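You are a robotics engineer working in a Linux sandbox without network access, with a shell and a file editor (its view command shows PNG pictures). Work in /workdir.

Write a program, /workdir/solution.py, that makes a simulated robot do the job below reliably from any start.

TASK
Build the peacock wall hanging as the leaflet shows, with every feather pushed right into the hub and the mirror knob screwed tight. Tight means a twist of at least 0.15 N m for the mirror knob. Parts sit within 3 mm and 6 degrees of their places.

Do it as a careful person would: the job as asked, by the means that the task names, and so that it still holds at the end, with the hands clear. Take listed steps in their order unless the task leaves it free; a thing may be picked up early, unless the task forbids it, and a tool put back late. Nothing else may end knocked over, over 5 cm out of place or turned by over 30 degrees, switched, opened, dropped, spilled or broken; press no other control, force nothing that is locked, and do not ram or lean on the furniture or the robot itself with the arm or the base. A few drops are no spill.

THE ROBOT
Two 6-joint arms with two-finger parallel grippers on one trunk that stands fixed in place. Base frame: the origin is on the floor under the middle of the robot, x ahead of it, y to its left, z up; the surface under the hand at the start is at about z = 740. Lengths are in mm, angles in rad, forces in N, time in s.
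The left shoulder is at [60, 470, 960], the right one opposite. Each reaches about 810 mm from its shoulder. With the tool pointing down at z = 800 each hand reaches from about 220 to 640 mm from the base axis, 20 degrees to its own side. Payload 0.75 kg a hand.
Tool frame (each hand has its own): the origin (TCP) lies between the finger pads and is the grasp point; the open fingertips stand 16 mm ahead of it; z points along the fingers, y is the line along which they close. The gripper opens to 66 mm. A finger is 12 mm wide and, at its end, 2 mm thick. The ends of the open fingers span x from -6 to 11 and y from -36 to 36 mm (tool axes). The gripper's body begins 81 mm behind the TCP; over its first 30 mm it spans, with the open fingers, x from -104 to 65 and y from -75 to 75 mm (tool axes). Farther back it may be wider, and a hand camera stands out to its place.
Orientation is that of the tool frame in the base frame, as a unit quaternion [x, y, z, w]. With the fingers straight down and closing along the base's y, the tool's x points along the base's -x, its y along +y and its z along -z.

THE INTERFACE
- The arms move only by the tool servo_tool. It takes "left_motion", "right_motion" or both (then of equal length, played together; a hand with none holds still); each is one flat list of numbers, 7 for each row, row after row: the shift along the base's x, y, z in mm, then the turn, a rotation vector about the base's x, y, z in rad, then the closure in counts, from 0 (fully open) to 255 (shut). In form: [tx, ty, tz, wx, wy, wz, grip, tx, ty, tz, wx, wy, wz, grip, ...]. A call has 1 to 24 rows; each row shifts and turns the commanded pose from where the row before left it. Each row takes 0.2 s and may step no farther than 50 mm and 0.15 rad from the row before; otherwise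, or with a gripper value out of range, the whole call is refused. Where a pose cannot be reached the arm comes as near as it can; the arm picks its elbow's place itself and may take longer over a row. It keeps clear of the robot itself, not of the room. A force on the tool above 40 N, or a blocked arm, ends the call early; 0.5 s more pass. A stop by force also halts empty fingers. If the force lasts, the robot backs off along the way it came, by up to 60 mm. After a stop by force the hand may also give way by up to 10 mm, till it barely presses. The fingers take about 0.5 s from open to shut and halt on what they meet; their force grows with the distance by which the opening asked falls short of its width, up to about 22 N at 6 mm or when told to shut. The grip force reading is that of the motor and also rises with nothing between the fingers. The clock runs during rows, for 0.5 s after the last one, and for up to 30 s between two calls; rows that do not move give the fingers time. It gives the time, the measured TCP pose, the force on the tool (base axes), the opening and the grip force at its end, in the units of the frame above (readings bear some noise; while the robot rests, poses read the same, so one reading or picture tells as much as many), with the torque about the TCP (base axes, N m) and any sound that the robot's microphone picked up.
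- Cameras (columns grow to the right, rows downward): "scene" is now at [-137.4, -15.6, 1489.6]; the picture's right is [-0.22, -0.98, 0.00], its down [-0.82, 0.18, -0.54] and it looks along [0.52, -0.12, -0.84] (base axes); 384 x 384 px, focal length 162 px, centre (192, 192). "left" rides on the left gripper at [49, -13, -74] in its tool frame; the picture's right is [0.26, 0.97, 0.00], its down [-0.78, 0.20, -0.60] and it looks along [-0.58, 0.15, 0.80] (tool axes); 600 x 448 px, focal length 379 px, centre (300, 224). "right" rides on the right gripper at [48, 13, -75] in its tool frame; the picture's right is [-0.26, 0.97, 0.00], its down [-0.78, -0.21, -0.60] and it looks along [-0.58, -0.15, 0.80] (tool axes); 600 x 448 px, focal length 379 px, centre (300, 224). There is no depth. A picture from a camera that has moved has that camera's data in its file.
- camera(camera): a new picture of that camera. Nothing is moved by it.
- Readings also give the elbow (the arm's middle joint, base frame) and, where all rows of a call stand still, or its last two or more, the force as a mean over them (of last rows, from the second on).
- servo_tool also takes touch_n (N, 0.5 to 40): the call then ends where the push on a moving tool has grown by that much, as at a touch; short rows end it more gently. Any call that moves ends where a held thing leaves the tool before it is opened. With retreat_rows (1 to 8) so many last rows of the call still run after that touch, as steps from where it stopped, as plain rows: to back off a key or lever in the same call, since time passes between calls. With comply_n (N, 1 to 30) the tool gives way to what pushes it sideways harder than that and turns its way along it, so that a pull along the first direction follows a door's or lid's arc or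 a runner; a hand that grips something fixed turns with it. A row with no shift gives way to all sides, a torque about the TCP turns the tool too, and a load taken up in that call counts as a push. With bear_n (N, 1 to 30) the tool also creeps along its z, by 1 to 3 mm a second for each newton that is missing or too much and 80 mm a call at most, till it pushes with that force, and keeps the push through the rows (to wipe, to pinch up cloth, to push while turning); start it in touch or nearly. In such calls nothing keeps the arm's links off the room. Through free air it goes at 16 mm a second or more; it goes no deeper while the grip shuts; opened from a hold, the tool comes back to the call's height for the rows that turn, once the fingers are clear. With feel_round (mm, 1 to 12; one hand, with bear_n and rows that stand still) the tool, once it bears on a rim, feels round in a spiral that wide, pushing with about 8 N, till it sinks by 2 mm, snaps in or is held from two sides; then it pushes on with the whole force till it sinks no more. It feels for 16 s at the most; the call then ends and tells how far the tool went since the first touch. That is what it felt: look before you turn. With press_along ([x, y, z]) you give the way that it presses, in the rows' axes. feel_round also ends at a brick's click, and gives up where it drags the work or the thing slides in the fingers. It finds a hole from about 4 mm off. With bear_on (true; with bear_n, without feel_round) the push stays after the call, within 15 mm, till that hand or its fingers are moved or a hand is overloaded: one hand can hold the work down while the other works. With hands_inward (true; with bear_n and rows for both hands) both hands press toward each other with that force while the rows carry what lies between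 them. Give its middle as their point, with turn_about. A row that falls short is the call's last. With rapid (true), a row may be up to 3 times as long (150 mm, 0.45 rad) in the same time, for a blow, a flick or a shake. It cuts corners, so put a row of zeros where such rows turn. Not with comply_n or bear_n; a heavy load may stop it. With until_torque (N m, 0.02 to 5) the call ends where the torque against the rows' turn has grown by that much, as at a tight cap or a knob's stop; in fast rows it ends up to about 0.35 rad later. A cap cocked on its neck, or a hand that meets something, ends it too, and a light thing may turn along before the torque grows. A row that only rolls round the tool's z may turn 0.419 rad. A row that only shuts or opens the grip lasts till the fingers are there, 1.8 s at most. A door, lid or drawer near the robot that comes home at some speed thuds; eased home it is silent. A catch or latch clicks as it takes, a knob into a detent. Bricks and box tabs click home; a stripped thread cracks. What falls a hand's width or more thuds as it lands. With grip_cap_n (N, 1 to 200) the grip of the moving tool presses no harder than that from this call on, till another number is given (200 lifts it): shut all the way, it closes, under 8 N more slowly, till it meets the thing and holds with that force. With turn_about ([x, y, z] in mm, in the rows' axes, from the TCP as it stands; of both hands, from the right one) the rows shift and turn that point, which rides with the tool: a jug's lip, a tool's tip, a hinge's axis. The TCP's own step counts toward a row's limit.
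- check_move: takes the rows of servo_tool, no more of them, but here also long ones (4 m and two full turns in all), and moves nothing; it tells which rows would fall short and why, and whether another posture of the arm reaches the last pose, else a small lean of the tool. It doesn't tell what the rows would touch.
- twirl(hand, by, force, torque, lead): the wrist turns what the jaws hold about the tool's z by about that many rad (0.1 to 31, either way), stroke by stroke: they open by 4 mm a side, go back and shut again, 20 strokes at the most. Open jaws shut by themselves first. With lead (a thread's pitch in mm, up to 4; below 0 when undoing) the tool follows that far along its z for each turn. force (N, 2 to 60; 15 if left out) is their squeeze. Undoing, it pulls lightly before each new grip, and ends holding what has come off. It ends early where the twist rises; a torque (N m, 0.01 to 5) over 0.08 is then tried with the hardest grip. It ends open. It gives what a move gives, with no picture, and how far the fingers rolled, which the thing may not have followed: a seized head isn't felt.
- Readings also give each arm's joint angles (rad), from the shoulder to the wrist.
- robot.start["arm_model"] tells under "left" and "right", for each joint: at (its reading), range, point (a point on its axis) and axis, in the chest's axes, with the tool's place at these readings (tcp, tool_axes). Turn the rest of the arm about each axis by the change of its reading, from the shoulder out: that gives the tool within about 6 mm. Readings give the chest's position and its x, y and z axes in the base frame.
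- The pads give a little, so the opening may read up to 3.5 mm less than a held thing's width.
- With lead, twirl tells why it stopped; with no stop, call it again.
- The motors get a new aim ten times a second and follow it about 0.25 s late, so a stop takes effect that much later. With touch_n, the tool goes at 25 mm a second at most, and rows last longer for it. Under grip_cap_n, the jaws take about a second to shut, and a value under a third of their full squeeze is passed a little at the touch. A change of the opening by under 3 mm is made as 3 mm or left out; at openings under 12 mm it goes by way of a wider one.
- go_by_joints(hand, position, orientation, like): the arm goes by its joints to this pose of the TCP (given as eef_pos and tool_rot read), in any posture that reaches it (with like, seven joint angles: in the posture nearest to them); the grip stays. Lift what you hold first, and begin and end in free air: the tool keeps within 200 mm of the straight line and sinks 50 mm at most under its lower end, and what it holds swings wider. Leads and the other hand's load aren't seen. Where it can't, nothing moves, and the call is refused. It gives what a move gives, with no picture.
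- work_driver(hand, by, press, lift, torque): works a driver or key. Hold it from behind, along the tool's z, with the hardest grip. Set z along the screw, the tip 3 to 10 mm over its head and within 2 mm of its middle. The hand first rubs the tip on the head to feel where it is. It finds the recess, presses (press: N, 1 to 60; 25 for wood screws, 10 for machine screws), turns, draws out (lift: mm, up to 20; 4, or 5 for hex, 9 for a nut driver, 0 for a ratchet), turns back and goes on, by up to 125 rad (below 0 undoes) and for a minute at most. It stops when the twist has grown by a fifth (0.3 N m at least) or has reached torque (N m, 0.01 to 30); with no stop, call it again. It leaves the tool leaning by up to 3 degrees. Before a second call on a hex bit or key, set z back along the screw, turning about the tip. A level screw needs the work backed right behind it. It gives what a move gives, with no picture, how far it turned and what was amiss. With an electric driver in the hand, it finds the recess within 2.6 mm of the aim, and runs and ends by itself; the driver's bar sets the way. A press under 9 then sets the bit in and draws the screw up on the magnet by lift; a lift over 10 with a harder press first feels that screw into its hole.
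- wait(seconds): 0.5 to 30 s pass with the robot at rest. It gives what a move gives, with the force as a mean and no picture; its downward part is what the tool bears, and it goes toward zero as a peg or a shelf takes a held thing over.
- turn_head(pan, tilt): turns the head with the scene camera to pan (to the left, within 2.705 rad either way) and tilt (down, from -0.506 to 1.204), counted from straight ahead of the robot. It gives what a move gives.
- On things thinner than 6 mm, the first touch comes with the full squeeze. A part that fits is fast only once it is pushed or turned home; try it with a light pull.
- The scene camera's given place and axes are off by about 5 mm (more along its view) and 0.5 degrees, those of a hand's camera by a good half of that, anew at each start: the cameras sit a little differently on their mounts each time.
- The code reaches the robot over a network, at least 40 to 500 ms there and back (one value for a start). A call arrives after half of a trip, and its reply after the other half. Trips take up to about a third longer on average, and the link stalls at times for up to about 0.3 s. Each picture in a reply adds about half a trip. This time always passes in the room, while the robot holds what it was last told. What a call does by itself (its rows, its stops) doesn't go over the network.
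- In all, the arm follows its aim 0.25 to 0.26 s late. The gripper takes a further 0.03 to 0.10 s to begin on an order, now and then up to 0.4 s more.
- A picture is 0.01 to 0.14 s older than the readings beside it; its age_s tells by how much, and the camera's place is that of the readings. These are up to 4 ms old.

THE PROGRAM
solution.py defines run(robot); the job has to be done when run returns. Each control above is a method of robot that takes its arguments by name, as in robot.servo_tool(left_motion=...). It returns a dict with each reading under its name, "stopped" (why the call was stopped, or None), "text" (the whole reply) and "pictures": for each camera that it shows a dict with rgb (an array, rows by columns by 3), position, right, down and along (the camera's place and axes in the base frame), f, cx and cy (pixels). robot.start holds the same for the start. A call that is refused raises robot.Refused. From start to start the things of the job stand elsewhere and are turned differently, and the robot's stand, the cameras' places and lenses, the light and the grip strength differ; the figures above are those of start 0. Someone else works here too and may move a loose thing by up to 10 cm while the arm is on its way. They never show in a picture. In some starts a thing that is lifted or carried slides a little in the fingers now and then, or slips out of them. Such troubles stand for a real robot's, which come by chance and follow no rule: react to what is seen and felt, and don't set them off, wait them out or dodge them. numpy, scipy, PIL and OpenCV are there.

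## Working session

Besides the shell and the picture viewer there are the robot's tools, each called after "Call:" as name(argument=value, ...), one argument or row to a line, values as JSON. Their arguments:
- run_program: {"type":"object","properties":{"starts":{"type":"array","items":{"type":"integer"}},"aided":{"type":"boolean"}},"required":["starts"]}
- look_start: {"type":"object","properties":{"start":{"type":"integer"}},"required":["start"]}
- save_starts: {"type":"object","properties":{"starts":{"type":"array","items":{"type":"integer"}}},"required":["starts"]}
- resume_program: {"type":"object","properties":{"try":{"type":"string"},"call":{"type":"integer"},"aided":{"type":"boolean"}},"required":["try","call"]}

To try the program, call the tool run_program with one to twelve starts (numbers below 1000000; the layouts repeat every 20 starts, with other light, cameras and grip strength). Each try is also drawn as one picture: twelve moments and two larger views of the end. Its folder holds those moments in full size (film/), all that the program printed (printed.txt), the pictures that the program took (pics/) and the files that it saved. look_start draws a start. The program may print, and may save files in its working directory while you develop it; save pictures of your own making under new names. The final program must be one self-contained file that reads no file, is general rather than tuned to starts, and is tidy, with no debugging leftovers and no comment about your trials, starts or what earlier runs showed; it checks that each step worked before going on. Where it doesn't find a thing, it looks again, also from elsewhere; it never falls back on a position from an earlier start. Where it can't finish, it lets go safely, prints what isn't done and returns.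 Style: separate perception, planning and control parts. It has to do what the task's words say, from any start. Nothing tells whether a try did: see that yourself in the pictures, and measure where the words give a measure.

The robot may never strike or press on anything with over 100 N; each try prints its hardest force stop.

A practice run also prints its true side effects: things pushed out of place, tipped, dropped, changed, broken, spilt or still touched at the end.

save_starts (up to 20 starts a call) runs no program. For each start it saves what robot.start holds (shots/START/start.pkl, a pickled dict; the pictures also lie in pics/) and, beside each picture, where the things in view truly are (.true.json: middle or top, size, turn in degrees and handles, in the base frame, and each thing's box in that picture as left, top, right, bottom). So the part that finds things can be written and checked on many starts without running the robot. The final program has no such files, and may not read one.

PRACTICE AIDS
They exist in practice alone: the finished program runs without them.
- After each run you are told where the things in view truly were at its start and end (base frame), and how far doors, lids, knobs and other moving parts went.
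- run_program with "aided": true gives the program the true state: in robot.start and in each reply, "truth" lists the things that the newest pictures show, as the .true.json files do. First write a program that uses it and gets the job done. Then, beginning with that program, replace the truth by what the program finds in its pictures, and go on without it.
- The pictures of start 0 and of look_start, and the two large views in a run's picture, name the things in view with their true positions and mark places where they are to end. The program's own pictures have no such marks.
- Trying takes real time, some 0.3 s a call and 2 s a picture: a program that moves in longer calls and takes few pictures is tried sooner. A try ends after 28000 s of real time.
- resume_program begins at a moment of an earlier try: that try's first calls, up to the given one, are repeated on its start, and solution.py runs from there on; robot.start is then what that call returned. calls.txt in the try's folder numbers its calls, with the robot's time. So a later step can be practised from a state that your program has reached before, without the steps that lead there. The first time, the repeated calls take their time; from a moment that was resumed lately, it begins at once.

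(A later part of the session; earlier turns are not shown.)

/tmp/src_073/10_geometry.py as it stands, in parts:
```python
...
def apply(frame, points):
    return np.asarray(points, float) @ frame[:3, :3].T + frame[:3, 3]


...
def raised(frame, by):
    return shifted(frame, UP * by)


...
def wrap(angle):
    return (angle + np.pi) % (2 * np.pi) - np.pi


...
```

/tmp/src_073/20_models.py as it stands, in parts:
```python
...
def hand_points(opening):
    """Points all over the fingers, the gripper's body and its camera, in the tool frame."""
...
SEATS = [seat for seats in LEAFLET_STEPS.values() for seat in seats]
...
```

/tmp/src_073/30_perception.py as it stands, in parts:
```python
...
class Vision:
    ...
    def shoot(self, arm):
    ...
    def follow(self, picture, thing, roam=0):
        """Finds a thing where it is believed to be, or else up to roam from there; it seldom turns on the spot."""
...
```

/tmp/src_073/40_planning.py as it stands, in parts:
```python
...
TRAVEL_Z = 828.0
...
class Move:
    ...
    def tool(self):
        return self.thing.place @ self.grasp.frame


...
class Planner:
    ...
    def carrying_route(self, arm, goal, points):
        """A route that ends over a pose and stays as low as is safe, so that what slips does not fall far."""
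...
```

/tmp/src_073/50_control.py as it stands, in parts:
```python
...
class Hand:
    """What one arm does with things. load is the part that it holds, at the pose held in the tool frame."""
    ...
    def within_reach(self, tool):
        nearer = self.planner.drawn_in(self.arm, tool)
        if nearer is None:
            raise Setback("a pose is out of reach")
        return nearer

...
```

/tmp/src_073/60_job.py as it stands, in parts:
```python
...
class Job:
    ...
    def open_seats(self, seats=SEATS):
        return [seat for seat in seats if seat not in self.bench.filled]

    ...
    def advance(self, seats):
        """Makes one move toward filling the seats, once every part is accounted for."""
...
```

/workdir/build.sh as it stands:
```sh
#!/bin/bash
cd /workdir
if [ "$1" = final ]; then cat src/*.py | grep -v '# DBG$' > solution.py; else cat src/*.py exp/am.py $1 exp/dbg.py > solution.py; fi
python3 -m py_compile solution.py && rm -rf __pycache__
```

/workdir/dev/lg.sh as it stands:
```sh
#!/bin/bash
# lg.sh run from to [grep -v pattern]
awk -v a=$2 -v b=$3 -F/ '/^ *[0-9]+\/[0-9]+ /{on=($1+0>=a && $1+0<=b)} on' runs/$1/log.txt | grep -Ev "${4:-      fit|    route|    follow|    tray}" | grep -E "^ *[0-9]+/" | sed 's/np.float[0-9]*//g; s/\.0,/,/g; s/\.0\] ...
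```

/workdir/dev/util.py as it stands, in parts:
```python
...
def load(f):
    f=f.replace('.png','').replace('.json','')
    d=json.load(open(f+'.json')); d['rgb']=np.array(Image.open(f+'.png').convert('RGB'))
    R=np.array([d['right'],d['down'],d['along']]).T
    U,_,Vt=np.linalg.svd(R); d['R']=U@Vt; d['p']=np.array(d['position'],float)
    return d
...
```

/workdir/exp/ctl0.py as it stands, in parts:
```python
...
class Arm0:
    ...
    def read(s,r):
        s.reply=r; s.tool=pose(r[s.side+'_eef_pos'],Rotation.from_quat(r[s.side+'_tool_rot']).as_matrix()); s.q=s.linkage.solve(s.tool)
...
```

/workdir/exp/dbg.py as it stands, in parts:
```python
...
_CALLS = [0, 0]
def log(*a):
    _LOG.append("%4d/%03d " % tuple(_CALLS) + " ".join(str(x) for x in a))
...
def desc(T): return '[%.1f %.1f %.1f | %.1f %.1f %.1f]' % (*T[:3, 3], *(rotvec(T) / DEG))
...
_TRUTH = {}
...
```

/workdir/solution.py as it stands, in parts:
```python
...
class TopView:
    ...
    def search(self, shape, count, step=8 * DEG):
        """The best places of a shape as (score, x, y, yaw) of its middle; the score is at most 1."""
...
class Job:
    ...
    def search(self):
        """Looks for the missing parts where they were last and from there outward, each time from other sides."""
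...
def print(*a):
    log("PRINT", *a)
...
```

```bash
cd /workdir && cat resume.sh && cat exp/dbg.py && cat exp/am.py | head -60
```

```text
#!/bin/bash
# resume.sh RUN CALL [exp file]
cd /workdir
echo "STATE = '$(cat runs/$1/state_$2.bin)'" > /tmp/state.py
./build.sh "/tmp/state.py $3"


import pickle, io, zlib, base64, time as _time
np.set_printoptions(precision=1, suppress=True, linewidth=190)
_LOG = []
_CALLS = [0, 0]
def log(*a):
    _LOG.append("%4d/%03d " % tuple(_CALLS) + " ".join(str(x) for x in a))
_print = print
def print(*a):
    log("PRINT", *a)
def desc(T): return '[%.1f %.1f %.1f | %.1f %.1f %.1f]' % (*T[:3, 3], *(rotvec(T) / DEG))
def st(v): return '[%.1f %.1f %.1f | %.1f %.1f %.1f]' % (*v[:3], *(v[3:] / DEG))
def gd(g): return 'w%.0f lean(%.0f %.0f)' % (g.width, *np.degrees(np.arcsin(g.frame[:2, 2])))
def sounds(a): return [l for l in a.reply['text'].split('\n') if any(w in l for w in ('sound', 'click', 'thud', 'heard', 'microphone', 'crack'))]
class _Spy:
    def __init__(self, robot): self.r = robot; self.start = robot.start; self.Refused = robot.Refused; self.truth = None
    def __getattr__(self, name):
        def call(**k):
            if _CALLS[0] > globals().get("MAX_CALLS", 1600): raise KeyboardInterrupt
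            reply = getattr(self.r, name)(**k); _CALLS[0] += 1
            if name == "camera": _CALLS[1] += 1
            if reply.get("truth") and name == "camera": _TRUTH[_CALLS[1]] = reply["truth"]
            return reply
        return call
_TRUTH = {}
_FOUND = []
def _trace():
    import traceback; return "\n".join(l for l in traceback.format_exc().split("\n") if "^^" not in l)[-330:]
def _names(robot):
    d = {"robot": robot}
    d.update({"c:" + k: v for k, v in globals().items() if isinstance(v, type) and v.__module__ == Job.__module__})
    d.update({"s:" + k: v for k, v in SHAPES.items()})
    d.update({"t:%d" % i: v for i, v in enumerate(SEATS)})
    d.update({"g:%s:%d" % (k, i): g for k, v in GRASPS.items() for i, g in enumerate(v)})
    return d
def _dump(job):
    ids = {id(v): k for k, v in _names(job.robot).items()}
    class P(pickle.Pickler):
        def persistent_id(self, o):
            if isinstance(o, Shape) and id(o) not in ids: return "s:board"
            if isinstance(o, np.ndarray) and o.ndim == 3: return "none"
            return ids.get(id(o))
    f = io.BytesIO(); P(f).dump((job, _CALLS)); open("state_%d.bin" % _CALLS[0], "wb").write(base64.b64encode(zlib.compress(f.getvalue())))
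def _load(text, robot):
    names = _names(robot)
    class U(pickle.Unpickler):
        def persistent_load(self, k): return names.get(k)
    job, calls = U(io.BytesIO(zlib.decompress(base64.b64decode(text)))).load()
    _CALLS[0] = calls[0]
    job.bench.mark(None, False)
    return job
_SHOTS = {}
_shoot = Vision.shoot
def _sh(self, arm):
    p = _shoot(self, arm); job = _JOB[0]; b = job.bench; h = job.hands[arm]
    _SHOTS[_CALLS[1]] = dict(call=_CALLS[0], side=arm.side, joints=p.joints, opening=arm.opening, camera=self.camera(p), mount=self.mounts[arm], offsets=arm.offsets,
        board=b.board and b.board.place, filled=[SEATS.index(s) for s in b.filled], load=h.load and h.load.shape.name, held=h.held, loose=[(t.shape.name, t.place) for t in b.loose], trays=[t.place for t in b.trays], leaflet=b.leaflet and b.leaflet.place)
    return p
Vision.shoot = _sh
_record = Bench.record
def _rec(self, picture, fit, place):
    part = _record(self, picture, fit, place); T = _TRUTH.get(_CALLS[1])
    if T:
        key = part.shape.name.split()[-1] if "feather" not in part.shape.name else part.shape.name
        errs = [(norm((np.array(t["centre"]) - part.middle)[:2]), 0 if part.shape.round else abs(wrap(t["yaw"] * DEG - yaw_of(part.place))) / DEG) for t in T if key in t["name"] and "tray" not in t["name"]]
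        if not any(e < 12 and a < 12 for e, a in errs): log("RETRY ghost", part.shape.name, "RETRY", fit.matched, fit.expected, round(fit.score, 2), desc(part.place), np.round(min(errs, default=(-1, -1))))
    return part
Bench.record = _rec
_JOB = [None]
_init = Job.__init__
def _in(self, robot): _JOB[0] = self; _init(self, robot)
Job.__init__ = _in
_advance = Job.advance
def _adv(self, seats):
    _dump(self); _advance(self, seats)
Job.advance = _adv
_run = run
def run(robot):
    robot.start.setdefault('arm_model', AM)
    t0, c0 = _time.time(), _time.process_time()
    try:
        if "STATE" in globals():
            job = _JOB[0] = _load(STATE, _Spy(robot))
            try: globals().get("resumed", Job.build)(job)
            except Setback as e: print("Giving up:", e)
            if "resumed" not in globals(): job.withdraw(); job.report()
        else:
            _run(_Spy(robot))
    except KeyboardInterrupt: log("PRINT too many calls")
    except Exception:
        import traceback; log("PRINT CRASH", "\n".join(l for l in traceback.format_exc().split("\n") if "^^" not in l)[-330:])
    open("log.txt", "w").write("\n".join(_LOG) + "\n")
    pickle.dump((_TRUTH, _SHOTS), open("truth.pkl", "wb")); pickle.dump(_FOUND, open("found.pkl", "wb"))
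    from collections import Counter
    _print("\n".join(l.replace("PRINT ", "").replace("Setback: ", "")[:75] if "CRASH" not in l else l for l in _LOG if "PRINT" in l)[-700:])
    _print(dict(Counter(l.split("RETRY ")[1].strip() for l in _LOG if "RETRY" in l)), "moves", sum("MOVE" in l for l in _LOG), _CALLS, "real %.0f cpu %.0f" % (_time.time() - t0, _time.process_time() - c0))
AM={'left': {'at': [0.97302, 0.61872, 0.0, 0.85032, 0.00087, 1.69786, 0.96813], 'range': [[-3.05433, 3.05433], [-1.81514, 1.22173], [0.0, 0.0], [0.03491, 3.10669], [-3.05433, 3.05433], [-1.8326, 2.19911], [-3.05433, 3.05433]], 'point': [[60.0, 470.0, -48.1], [60.0, 470.0, 0.0], [60.0, 470.0, 0.0], [185.2, 286.1, 209.8], [297.2, 121.6, 230.2], [353.2, 39.4, 240.3], [351.6, 41.5, 135.6]], 'axis': [[0.0, 0.0, -1.0], [0.8266, 0.5628, 0.0], [0.0, 0.0, 0.0], [0.8266, 0.5628, 0.0], [-0.5599, 0.8223, -0.1015], [0.8266, 0.5628, -0.0009], [0.015, -0.0205, 0.9997]], 'slides': [False, False, False, False, False, False, False], 'tcp': [350.3, 43.5, 40.6], 'tool_axes': [[-0.9999, 0.0041, 0.0143], [0.0044, 0.9998, 0.0204], [-0.0142, 0.0205, -0.9997]]}, 'right': {'at': [0.43546, 0.10612, 0.0, 1.58214, 0.0007, 1.4748, 0.43127], 'range': [[-3.05433, 3.05433], [-1.81514, 1.22173], [0.0, 0.0], [0.03491, 3.10669], [-3.05433, 3.05433], [-1.8326, 2.19911], [-3.05433, 3.05433]], 'point': [[60.0, -470.0, -48.0], [60.0, -470.0, 0.0], [60.0, -470.0, 0.0], [142.5, -431.6, 292.0], [322.6, -347.8, 268.6], [412.6, -305.9, 256.8], [410.6, -306.8, 152.1]], 'axis': [[0.0, 0.0, 1.0], [-0.4219, 0.9067, 0.0], [0.0, 0.0, 0.0], [-0.4219, 0.9067, 0.0], [0.9004, 0.4189, -0.1172], [-0.4218, 0.9067, 0.0006], [-0.0197, -0.0085, -0.9998]], 'slides': [False, False, False, False, False, False, False], 'tcp': [408.8, -307.6, 57.1], 'tool_axes':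 [[-0.9998, -0.0033, 0.019], [-0.0035, 1.0, -0.0084], [-0.0189, -0.0085, -0.9998]]}}
```

```bash
cd /workdir && cat > /tmp/x.py <<'E'
def resumed(job):
    def carry(self, tool):
        points = np.r_[hand_points(round(self.grasp.width)), apply(self.held, self.load.shape.corners)]
        goal = self.within_reach(raised(tool, max(20, TRAVEL_Z - tool[2, 3])))
        path = self.planner.carrying_route(self.arm, goal, points)
        for i in range(0, len(path), 3):
            self.arm.follow(path[i:i + 3])
            self.vision.shoot(self.arm)
            T = _TRUTH[_CALLS[1]]
            log("STEP", i, desc(self.arm.tool), "low %.1f" % apply(self.arm.tool @ self.held, self.load.shape.corners)[:, 2].min(), [(t["name"][:12] + t["name"][-4:], t["centre"], t["yaw"], t["tilt"], t["foot_top_z"][0]) for t in T if "long feather tray" in t["name"] or "board" in t["name"] or t["name"] == "long feather" and t["foot_top_z"][1] > 761])
        raise KeyboardInterrupt
    Hand.carry = carry
    log("trays", [desc(t.place) for t in job.bench.trays])
    job.advance(job.open_seats(SEATS[4:9]))
E
./resume.sh 073_start9906 282 /tmp/x.py
```

```text
(no output)
```

Call:
resume_program(
  try="073_start9906",
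  call=282,
  aided=true,
)

```text
start 9906: the program ran to its end; ended at 580 s after 39 calls; force stops 0; side effects: pc long4 is still touched; picture: runs/074_start9906/film.png
truly, at the start (base frame, mm): peacock board middle [502.0, 119.0, 766.0], turned -164.0 degrees; long feather middle [364.0, 491.0, 750.0], turned -98.0 degrees; short feather middle [403.0, -134.0, 750.0], turned -2.0 degrees; long feather middle [422.0, 483.0, 750.0], turned -98.0 degrees; short feather middle [401.0, -190.0, 750.0], turned -2.0 degrees; long feather middle [479.0, 475.0, 750.0], turned -98.0 degrees; short feather middle [398.0, -246.0, 750.0], turned -2.0 degrees; long feather middle [537.0, 467.0, 750.0], turned -98.0 degrees; short feather middle [396.0, -302.0, 750.0], turned -2.0 degrees; long feather middle [707.0, 431.0, 745.0], turned 45.0 degrees; peacock wing middle [490.0, -127.0, 750.0], turned -64.0 degrees; peacock wing middle [573.0, -210.0, 750.0], turned 80.0 degrees; peacock body middle [573.0, -292.0, 750.0], turned -92.0 degrees; mirror knob middle [471.0, -287.0, 752.0], turned -92.0 degrees; peacock piece tray middle [500.0, -222.0, 746.0], turned -92.0 degrees
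truly, at the end (base frame, mm): peacock board middle [361.0, 65.0, 766.0], turned -164.0 degrees; long feather middle [315.0, 31.0, 755.0], turned -114.0 degrees; short feather middle [386.0, 56.0, 755.0], turned -55.0 degrees; long feather middle [440.0, 408.0, 750.0], turned -134.0 degrees; long feather middle [273.0, 71.0, 755.0], turned -154.0 degrees; short feather middle [411.0, 92.0, 755.0], turned -14.0 degrees; long feather middle [537.0, 163.0, 770.0], turned 30.0 degrees; peacock wing middle [489.0, -127.0, 750.0], turned -64.0 degrees; peacock wing middle [573.0, -210.0, 750.0], turned 80.0 degrees; peacock body middle [573.0, -292.0, 750.0], turned -92.0 degrees; long feather tray middle [481.0, 368.0, 746.0], turned -134.0 degrees; peacock leaflet middle [808.0, 117.0, 873.0], turned -88.0 degrees; peacock piece tray middle [499.0, -222.0, 746.0], turned -92.0 degrees
 321/018 too many calls
{} moves 1 [321, 18] real 52 cpu 1
```

```bash
cd /workdir && grep -a -E "STEP|trays|carry" runs/074_start9906/log.txt | cut -c1-330; grep -n "TRAY" src/20_models.py | head
```

```text
 282/000 trays ['[480.7 472.9 741.0 | 0.0 0.0 -8.1]', '[498.7 -223.9 739.7 | 0.0 0.0 -2.1]']
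 291/003     carry [778, 778, 778, 778, 778, 778, 778, 785, 785, 785, 785, 785, 785, 785, 785, 785, 785, 785, 785, 785, 785, 788, 799, 799, 808, 808, 808, 808, 808, 808, 808, 808, 808, 808, 808, 808, 808, 808, 808, 806, 805, 803, 801, 800, 799, 799]
 293/004 STEP 0 [533.0 414.5 777.5 | -93.0 154.1 0.3] low 759.7 [('peacock boaroard', [422.0, 122.0, 766.0], -164.0, 0, 740.0), ('long featherther', [548.0, 447.0, 763.0], -118.0, 0, 758.0), ('long feathertray', [479.0, 475.0, 746.0], -98.0, 0, 740.0)]
 295/005 STEP 3 [532.3 388.9 784.7 | 50.6 -172.4 0.0] low 766.4 [('peacock boaroard', [422.0, 122.0, 766.0], -164.0, 0, 740.0), ('long featherther', [561.0, 410.0, 770.0], -147.0, 0, 765.0), ('long feathertray', [479.0, 475.0, 746.0], -98.0, 0, 740.0)]
 297/006 STEP 6 [530.4 366.7 784.8 | 4.9 -179.7 -0.3] low 766.7 [('peacock boaroard', [422.0, 122.0, 766.0], -164.0, 0, 740.0), ('long featherther', [563.0, 370.0, 759.0], -179.0, 9, 746.0), ('long feathertray', [479.0, 475.0, 746.0], -98.0, 0, 740.0)]
 299/007 STEP 9 [529.1 343.4 783.9 | -40.5 -174.8 -0.2] low 765.2 [('peacock boaroard', [422.0, 122.0, 766.0], -164.0, 0, 740.0), ('long featherther', [558.0, 331.0, 759.0], 153.0, 7, 748.0), ('long feathertray', [486.0, 457.0, 746.0], -104.0, 0, 740.0)]
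 301/008 STEP 12 [524.9 318.6 784.6 | -83.2 -159.2 -0.1] low 766.3 [('peacock boaroard', [422.0, 122.0, 766.0], -164.0, 0, 740.0), ('long featherther', [543.0, 294.0, 760.0], 123.0, 7, 749.0), ('long feathertray', [492.0, 420.0, 746.0], -115.0, 0, 740.0)]
 303/009 STEP 15 [521.0 297.6 786.1 | -120.4 -133.6 -0.2] low 767.9 [('peacock boaroard', [404.0, 103.0, 766.0], -166.0, 0, 740.0), ('long featherther', [533.0, 272.0, 762.0], 110.0, 8, 749.0), ('long feathertray', [492.0, 400.0, 746.0], -122.0, 0, 740.0)]
 305/010 STEP 18 [515.9 272.8 801.9 | -150.8 -98.0 -0.5] low 783.5 [('peacock boaroard', [374.0, 76.0, 766.0], -165.0, 0, 740.0), ('long featherther', [516.0, 246.0, 772.0], 85.0, 18, 750.0), ('long feathertray', [486.0, 377.0, 746.0], -131.0, 0, 740.0)]
 307/011 STEP 21 [501.9 242.5 807.3 | -171.1 -54.8 0.2] low 789.5 [('peacock boaroard', [361.0, 65.0, 766.0], -164.0, 0, 740.0), ('long featherther', [493.0, 219.0, 777.0], 61.0, 23, 751.0), ('long feathertray', [481.0, 368.0, 746.0], -134.0, 0, 740.0)]
 309/012 STEP 24 [490.6 215.7 807.9 | -179.4 -9.4 0.2] low 790.1 [('peacock boaroard', [361.0, 65.0, 766.0], -164.0, 0, 740.0), ('long featherther', [471.0, 201.0, 777.0], 32.0, 23, 751.0), ('long feathertray', [481.0, 368.0, 746.0], -134.0, 0, 740.0)]
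 311/013 STEP 27 [506.0 209.5 807.3 | -179.7 -9.3 0.4] low 789.5 [('peacock boaroard', [361.0, 65.0, 766.0], -164.0, 0, 740.0), ('long featherther', [486.0, 194.0, 776.0], 32.0, 23, 751.0), ('long feathertray', [481.0, 368.0, 746.0], -134.0, 0, 740.0)]
 313/014 STEP 30 [520.1 201.3 807.6 | -179.5 -9.3 0.0] low 789.8 [('peacock boaroard', [361.0, 65.0, 766.0], -164.0, 0, 740.0), ('long featherther', [500.0, 186.0, 777.0], 32.0, 24, 751.0), ('long feathertray', [481.0, 368.0, 746.0], -134.0, 0, 740.0)]
 315/015 STEP 33 [532.3 193.2 807.6 | -179.7 -9.2 0.2] low 789.9 [('peacock boaroard', [361.0, 65.0, 766.0], -164.0, 0, 740.0), ('long featherther', [512.0, 178.0, 777.0], 32.0, 23, 751.0), ('long feathertray', [481.0, 368.0, 746.0], -134.0, 0, 740.0)]
 317/016 STEP 36 [543.1 187.8 804.2 | -179.5 -9.1 -0.0] low 786.4 [('peacock boaroard', [361.0, 65.0, 766.0], -164.0, 0, 740.0), ('long featherther', [523.0, 173.0, 773.0], 32.0, 23, 748.0), ('long feathertray', [481.0, 368.0, 746.0], -134.0, 0, 740.0)]
 319/017 STEP 39 [553.1 181.0 800.1 | -179.6 -9.3 0.3] low 782.4 [('peacock boaroard', [361.0, 65.0, 766.0], -164.0, 0, 740.0), ('long featherther', [532.0, 167.0, 771.0], 30.0, 20, 748.0), ('long feathertray', [481.0, 368.0, 746.0], -134.0, 0, 740.0)]
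 321/018 STEP 42 [558.8 177.7 799.8 | -179.7 -9.3 0.1] low 782.1 [('peacock boaroard', [361.0, 65.0, 766.0], -164.0, 0, 740.0), ('long featherther', [537.0, 163.0, 770.0], 30.0, 19, 748.0), ('long feathertray', [481.0, 368.0, 746.0], -134.0, 0, 740.0)]
16:TRAY_HALF = np.array([155.0, 125.0])
17:TRAY_FLOOR = 5.0
18:TRAY_HEIGHT = 12.0
294:    shape, outer, inner = Shape("tray"), rectangle(*TRAY_HALF), rectangle(*TRAY_HALF - 5)
295:    shape.add_solid(outer, 0, TRAY_FLOOR)
296:    shape.add_patch(outer, TRAY_HEIGHT, "grey")
297:    shape.add_solid(np.r_[outer, outer[:1], inner[:1], inner[::-1]], TRAY_FLOOR, TRAY_HEIGHT)
298:    shape.add_path(outer, TRAY_HEIGHT, "grey", "wood", closed=True, step=5, wall=TRAY_HEIGHT)
```

```bash
cd /workdir && dev/lg.sh 073_start9906 596 690 "route|check|review" 210 | head -90
```

```text
 597/179 in hand 97 103 [-0.1 0.0 0.0 | -0.1 -0.2 0] 38.9
 597/179 follow board 102 139
 597/179 sight [-0.2 0.3 -0.5 | -0.3 -0.2 -0.1] board moved [0.4 -0.2 -0.0 | 0.0 0.0 0]
 602/180 follow board 211 302
 604/181 follow board 385 539
 606/182 follow board 423 558
 606/182 MOVE right knob [466.8 -291.9 742.9 | -0.0 -0.0 -164.3] w27 lean(0 -0) cost 4.0 [326.5 -30.0 740.0 | 0.0 0.0 0] 
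 609/183 follow board 0 0
 609/183 tray 85 87 [499.1 -226.2 739.7 | 0.0 0.0 -1.7]
 609/183 fit knob 0.79 71 78 [470.3 -290.6 744.9 | -0.0 -0.1 0]
 609/183 observe [('knob', [470, -291, 759], -164)]
 611/184 follow knob 66 81
 613/184 down [-0.2 -1.6 0.1 | -0.1 -0.1 -0.1] 45
 614/184 grip 25.8 27 [-0.2 -1.3 -0.0 | -0.1 -0.2 -0.3]
 616/185 in hand 53 69 [0.1 -1.1 -0.9 | 0.2 -1.7 -0] 25.8
 616/185 carry [778, 778, 778, 778, 778, 778, 778, 778, 778, 778, 778, 778, 785, 785, 785, 785, 785, 785, 773, 782, 784, 785, 785]
 619/186 in hand 46 69 [-0.1 -0.1 0.3 | -0.2 1.1 -0] 25.8
 619/186 follow board 13 21
 621/186 release [323.8 -31.1 742.7 | -0.4 0.6 0.1] [-1.6 -0.7 2.1 | -0.0 0.2 0]
 624/186 MOVE left knob [323.8 -31.1 740.0 | 0.0 0.0 0.1] w27 lean(0 -0) cost 0.0 seat 12 
 628/187 follow board 15 25
 628/187 fit knob 0.63 73 78 [323.6 -31.2 738.1 | 0.0 -0.0 0]
 628/187 fit knob 0.47 17 84 [309.3 67.1 739.2 | 0.0 -0.0 0]
 628/187 fit knob 0.26 0 77 [303.8 6.9 741.0 | 0.0 0.0 0]
 628/187 observe [('knob', [324, -31, 753], -164)]
 628/187 RETRY approach
 628/187 MOVE left knob [323.8 -31.2 739.1 | -0.0 -0.0 -164.2] w27 lean(0 -0) cost 0.0 seat 12 
 631/188 follow board 342 526
 631/188 fit knob 0.47 46 77 [324.3 -31.1 739.7 | 0.0 -0.0 -0]
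 631/188 fit knob 0.4 12 34 [311.0 71.6 741.7 | -0.0 0.0 -0]
 631/188 fit knob 0.52 14 81 [374.0 9.1 740.1 | -0.0 -0.0 -0]
 631/188 fit knob 0.37 22 84 [409.8 86.4 742.3 | -0.0 0.0 0]
 631/188 fit knob 0.29 15 84 [375.7 94.9 739.4 | -0.0 -0.0 0]
 631/188 fit knob 0.29 14 84 [445.2 97.5 743.1 | -0.0 0.0 0]
 631/188 follow knob 47 77
 631/188 observe []
 633/189 follow knob 40 80
 633/189 PRINT Setback: the knob is not where it was
 636/190 follow board 414 587
 644/193 EXAMINED knob area 268 tilt 1 [324.9 -33.6 742.7 | 1.4 -0.5 95.3] 1.0 742.0
 644/193 MOVE left knob [324.9 -33.6 740.0 | 0.0 0.0 95.3] w27 lean(0 -0) cost 0.0 seat 12 
 647/194 follow board 19 28
 647/194 tray 68 83 [499.4 -229.9 739.8 | 0.0 0.0 -2.6]
 647/194 fit knob 0.56 63 74 [324.1 -33.0 740.3 | -0.0 -0.0 -0]
 647/194 fit knob 0.29 6 13 [422.4 34.4 740.6 | 0.0 0.0 0]
 647/194 fit knob 0.49 13 76 [379.3 3.7 741.9 | 0.0 -0.0 0]
 647/194 observe [('knob', [324, -33, 754], -164)]
 647/194 RETRY approach
 647/194 MOVE left knob [324.1 -33.0 740.1 | -0.0 -0.0 -164.4] w27 lean(0 -0) cost 0.0 seat 12 
 649/195 follow board 336 528
 649/195 fit knob 0.5 48 77 [324.1 -32.0 739.3 | 0.0 -0.0 0]
 649/195 fit knob 0.4 12 35 [311.4 70.3 741.8 | -0.0 0.0 -0]
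 649/195 fit knob 0.53 10 82 [375.1 6.8 739.9 | 0.0 0.0 0]
 649/195 fit knob 0.37 20 84 [410.4 84.7 742.0 | -0.0 0.0 0]
 649/195 fit knob 0.29 16 84 [375.8 92.7 739.8 | -0.0 -0.0 0]
 649/195 fit knob 0.31 14 84 [446.1 95.8 741.6 | -0.0 0.0 0]
 649/195 observe [('knob', [324, -32, 754], -164)]
 651/196 follow knob 42 79
 653/196 down [-0.3 0.1 -0.1 | 0.1 -0.1 -0.1] 45
 654/196 grip 24.6 27 [-0.2 0.1 -0.3 | 0.1 -0.1 -0.1]
 656/197 in hand 52 64 [0.2 0.4 -1.4 | -0.1 -2.0 0] 24.6
 656/197 carry [784, 784, 784, 784, 784, 784, 784, 784, 784, 784, 785, 787, 789, 791, 794, 794, 794, 794, 795, 794, 800, 807, 814, 820, 827, 827, 827]
 659/198 in hand 52 63 [0.2 0.0 -0.4 | -0.3 0.1 -0] 24.6
 659/198 follow board 190 245
 659/198 sight [1.0 1.5 23.5 | -0.0 -0.1 0.3] board moved [0.2 0.1 -0.0 | 0.0 0.0 -0]
 661/199 in hand 53 63 [0.0 -0.0 -0.0 | 0.1 -0.1 0] 24.6
 661/199 follow board 186 243
 661/199 sight [-0.1 1.3 13.1 | 0.1 0.0 0.3] board moved [0.0 -0.2 0.0 | 0.0 0.0 -0]
 662/199 STOP stopped in row 5 (left hand): the force on the tool passed its limit at 40 N (the readings are from after the stop); the commanded pose is now the measured one
 662/199 PRINT Setback: stopped in row 5 (left hand): the force on the tool passed its limit at 40 N (the readings are from after the stop); the commanded pose is now the measured one
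 667/200 follow board 336 426
 669/201 follow board 373 589
 669/201 RETRY refit shortF
 669/201 RETRY refit shortF
 669/201 RETRY refit shortF
 669/201 RETRY refit longF
 669/201 RETRY refit longF
 669/201 RETRY refit longF
 669/201 RETRY refit longF
 669/201 MOVE right shortF [420.3 81.4 751.9 | -0.0 -0.0 -93.3] w24 lean(-10 -0) cost 0.7 seat 1 
 673/202 follow board 381 627
 673/202 tray 166 187 [505.9 394.8 741.6 | 0.0 0.0 -34]
 673/202 fit longF 0.64 120 153 [392.6 102.5 749.8 | -0.1 0.0 -152.3]
 673/202 fit shortF 0.61 96 126 [446.4 85.3 749.3 | 0.0 -0.0 -55.3]
 673/202 fit shortF 0.57 97 122 [420.9 81.4 750.9 | 0.1 0.0 -93.1]
 673/202 fit longF 0.64 125 178 [456.4 96.0 748.5 | 0.0 -0.1 -34.5]
 673/202 fit shortF 0.58 85 126 [397.4 95.5 749.1 | -0.1 0.0 -128.3]
 673/202 fit longF 0.58 52 141 [492.4 126.9 747.3 | 0.0 -0.1 -64.3]
 673/202 fit shortF 0.5 41 94 [422.8 -18.7 748.1 | -0.0 -0.0 94.9]
 673/202 fit longF 0.58 37 124 [358.2 139.3 746.4 | -0.1 -0.0 -121.5]
```

```bash
cd /workdir && ./build.sh final && cp solution.py /tmp/final_075.py && wc -l solution.py && awk 'length>120' solution.py | wc -l && grep -n -E "DBG|log\(|desc\(|sounds\(|truth|aimed|open\(" solution.py | head; python3 - <<'E'
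import ast,builtins,re
src=open('/workdir/solution.py').read()
t=ast.parse(src)
defs=set(dir(builtins))
for n in ast.walk(t):
    if isinstance(n,(ast.FunctionDef,ast.ClassDef)): defs.add(n.name)
    elif isinstance(n,ast.Name) and isinstance(n.ctx,ast.Store): defs.add(n.id)
    elif isinstance(n,ast.arg): defs.add(n.arg)
    elif isinstance(n,(ast.Import,ast.ImportFrom)):
        for a in n.names: defs.add((a.asname or a.name).split('.')[0])
    elif isinstance(n,ast.ExceptHandler) and n.name: defs.add(n.name)
print('undefined',{n.id for n in ast.walk(t) if isinstance(n,ast.Name) and n.id not in defs})
words=re.findall(r'\w+',src)
from collections import Counter
c=Counter(words)
print('unused',[d for d in defs if d not in dir(builtins) and c[d]==1])
E
head -40 solution.py
```

```text
2844 solution.py
0
312:        edges["contrast"] = strength * np.log(np.add(COLOURS[right], 12.0) / np.add(COLOURS[left], 12.0))
679:                        for values in (profile, np.log(profile + 12)))
767:    logs = np.log(np.asarray(rgb, np.float32) + 12)
974:        logs = np.log(self.view.rgb[np.abs(self.y[:, 0]) < 620] + 12.0)
undefined set()
unused ['__getitem__', '_place', 'wrap', 'run']
"""Builds the peacock wall hanging: nine feathers, two wings, the body and the mirror knob.

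Parts of this file: geometry, models of the things, perception, planning, control, the job.
Lengths are in mm, angles in rad, forces in N. A pose is a 4 x 4 matrix.
"""
from collections import Counter
from copy import copy
from functools import cache, cached_property
from itertools import islice, product

import cv2
import numpy as np
from scipy import fft
from scipy.optimize import linear_sum_assignment
from scipy.spatial.transform import Rotation

# ======================================================================================
# Geometry
# ======================================================================================

UP = np.array([0.0, 0.0, 1.0])
DEG = np.pi / 180


def rot(vector):
    return cv2.Rodrigues(np.asarray(vector, float))[0]


def rot_x(angle):
    c, s = np.cos(angle), np.sin(angle)
    return np.array([[1, 0, 0], [0, c, -s], [0, s, c]])


def rot_y(angle):
    c, s = np.cos(angle), np.sin(angle)
    return np.array([[c, 0, s], [0, 1, 0], [-s, 0, c]])


def rot_z(angle):
    c, s = np.cos(angle), np.sin(angle)
```

```bash
cd /workdir && grep -n "wrap\b\|_place\b" src/*.py exp/*.py | grep -v "\.place" | head
```

```text
src/10_geometry.py:93:def wrap(angle):
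src/30_perception.py:446:    def solids(self, _place):
```

```bash
cd /workdir && sed -n 88,100p src/10_geometry.py && python3 - <<'E'
import re
p='/workdir/src/10_geometry.py'
s=open(p).read()
m=re.search(r'def wrap\(angle\):\n(?:    .*\n)+\n\n',s)
print(m.group(0))
open(p,'w').write(s.replace(m.group(0),''))
d=open('/workdir/exp/dbg.py').read()
open('/workdir/exp/dbg.py','w').write(d.replace('_LOG = []\n',m.group(0).rstrip()+'\n_LOG = []\n',1))
E
./build.sh final && cp solution.py /tmp/final_075.py && rm -rf /tmp/src_075 && cp -r src /tmp/src_075 && grep -c "wrap(" solution.py
```

```text
def yaw_of(frame):
    return np.arctan2(frame[1, 0] - frame[0, 1], frame[0, 0] + frame[1, 1])


def wrap(angle):
    return (angle + np.pi) % (2 * np.pi) - np.pi


def heading(angle):
    return np.array([np.cos(angle), np.sin(angle), 0.0])


def wrap(angle):
    return (angle + np.pi) % (2 * np.pi) - np.pi



0
```

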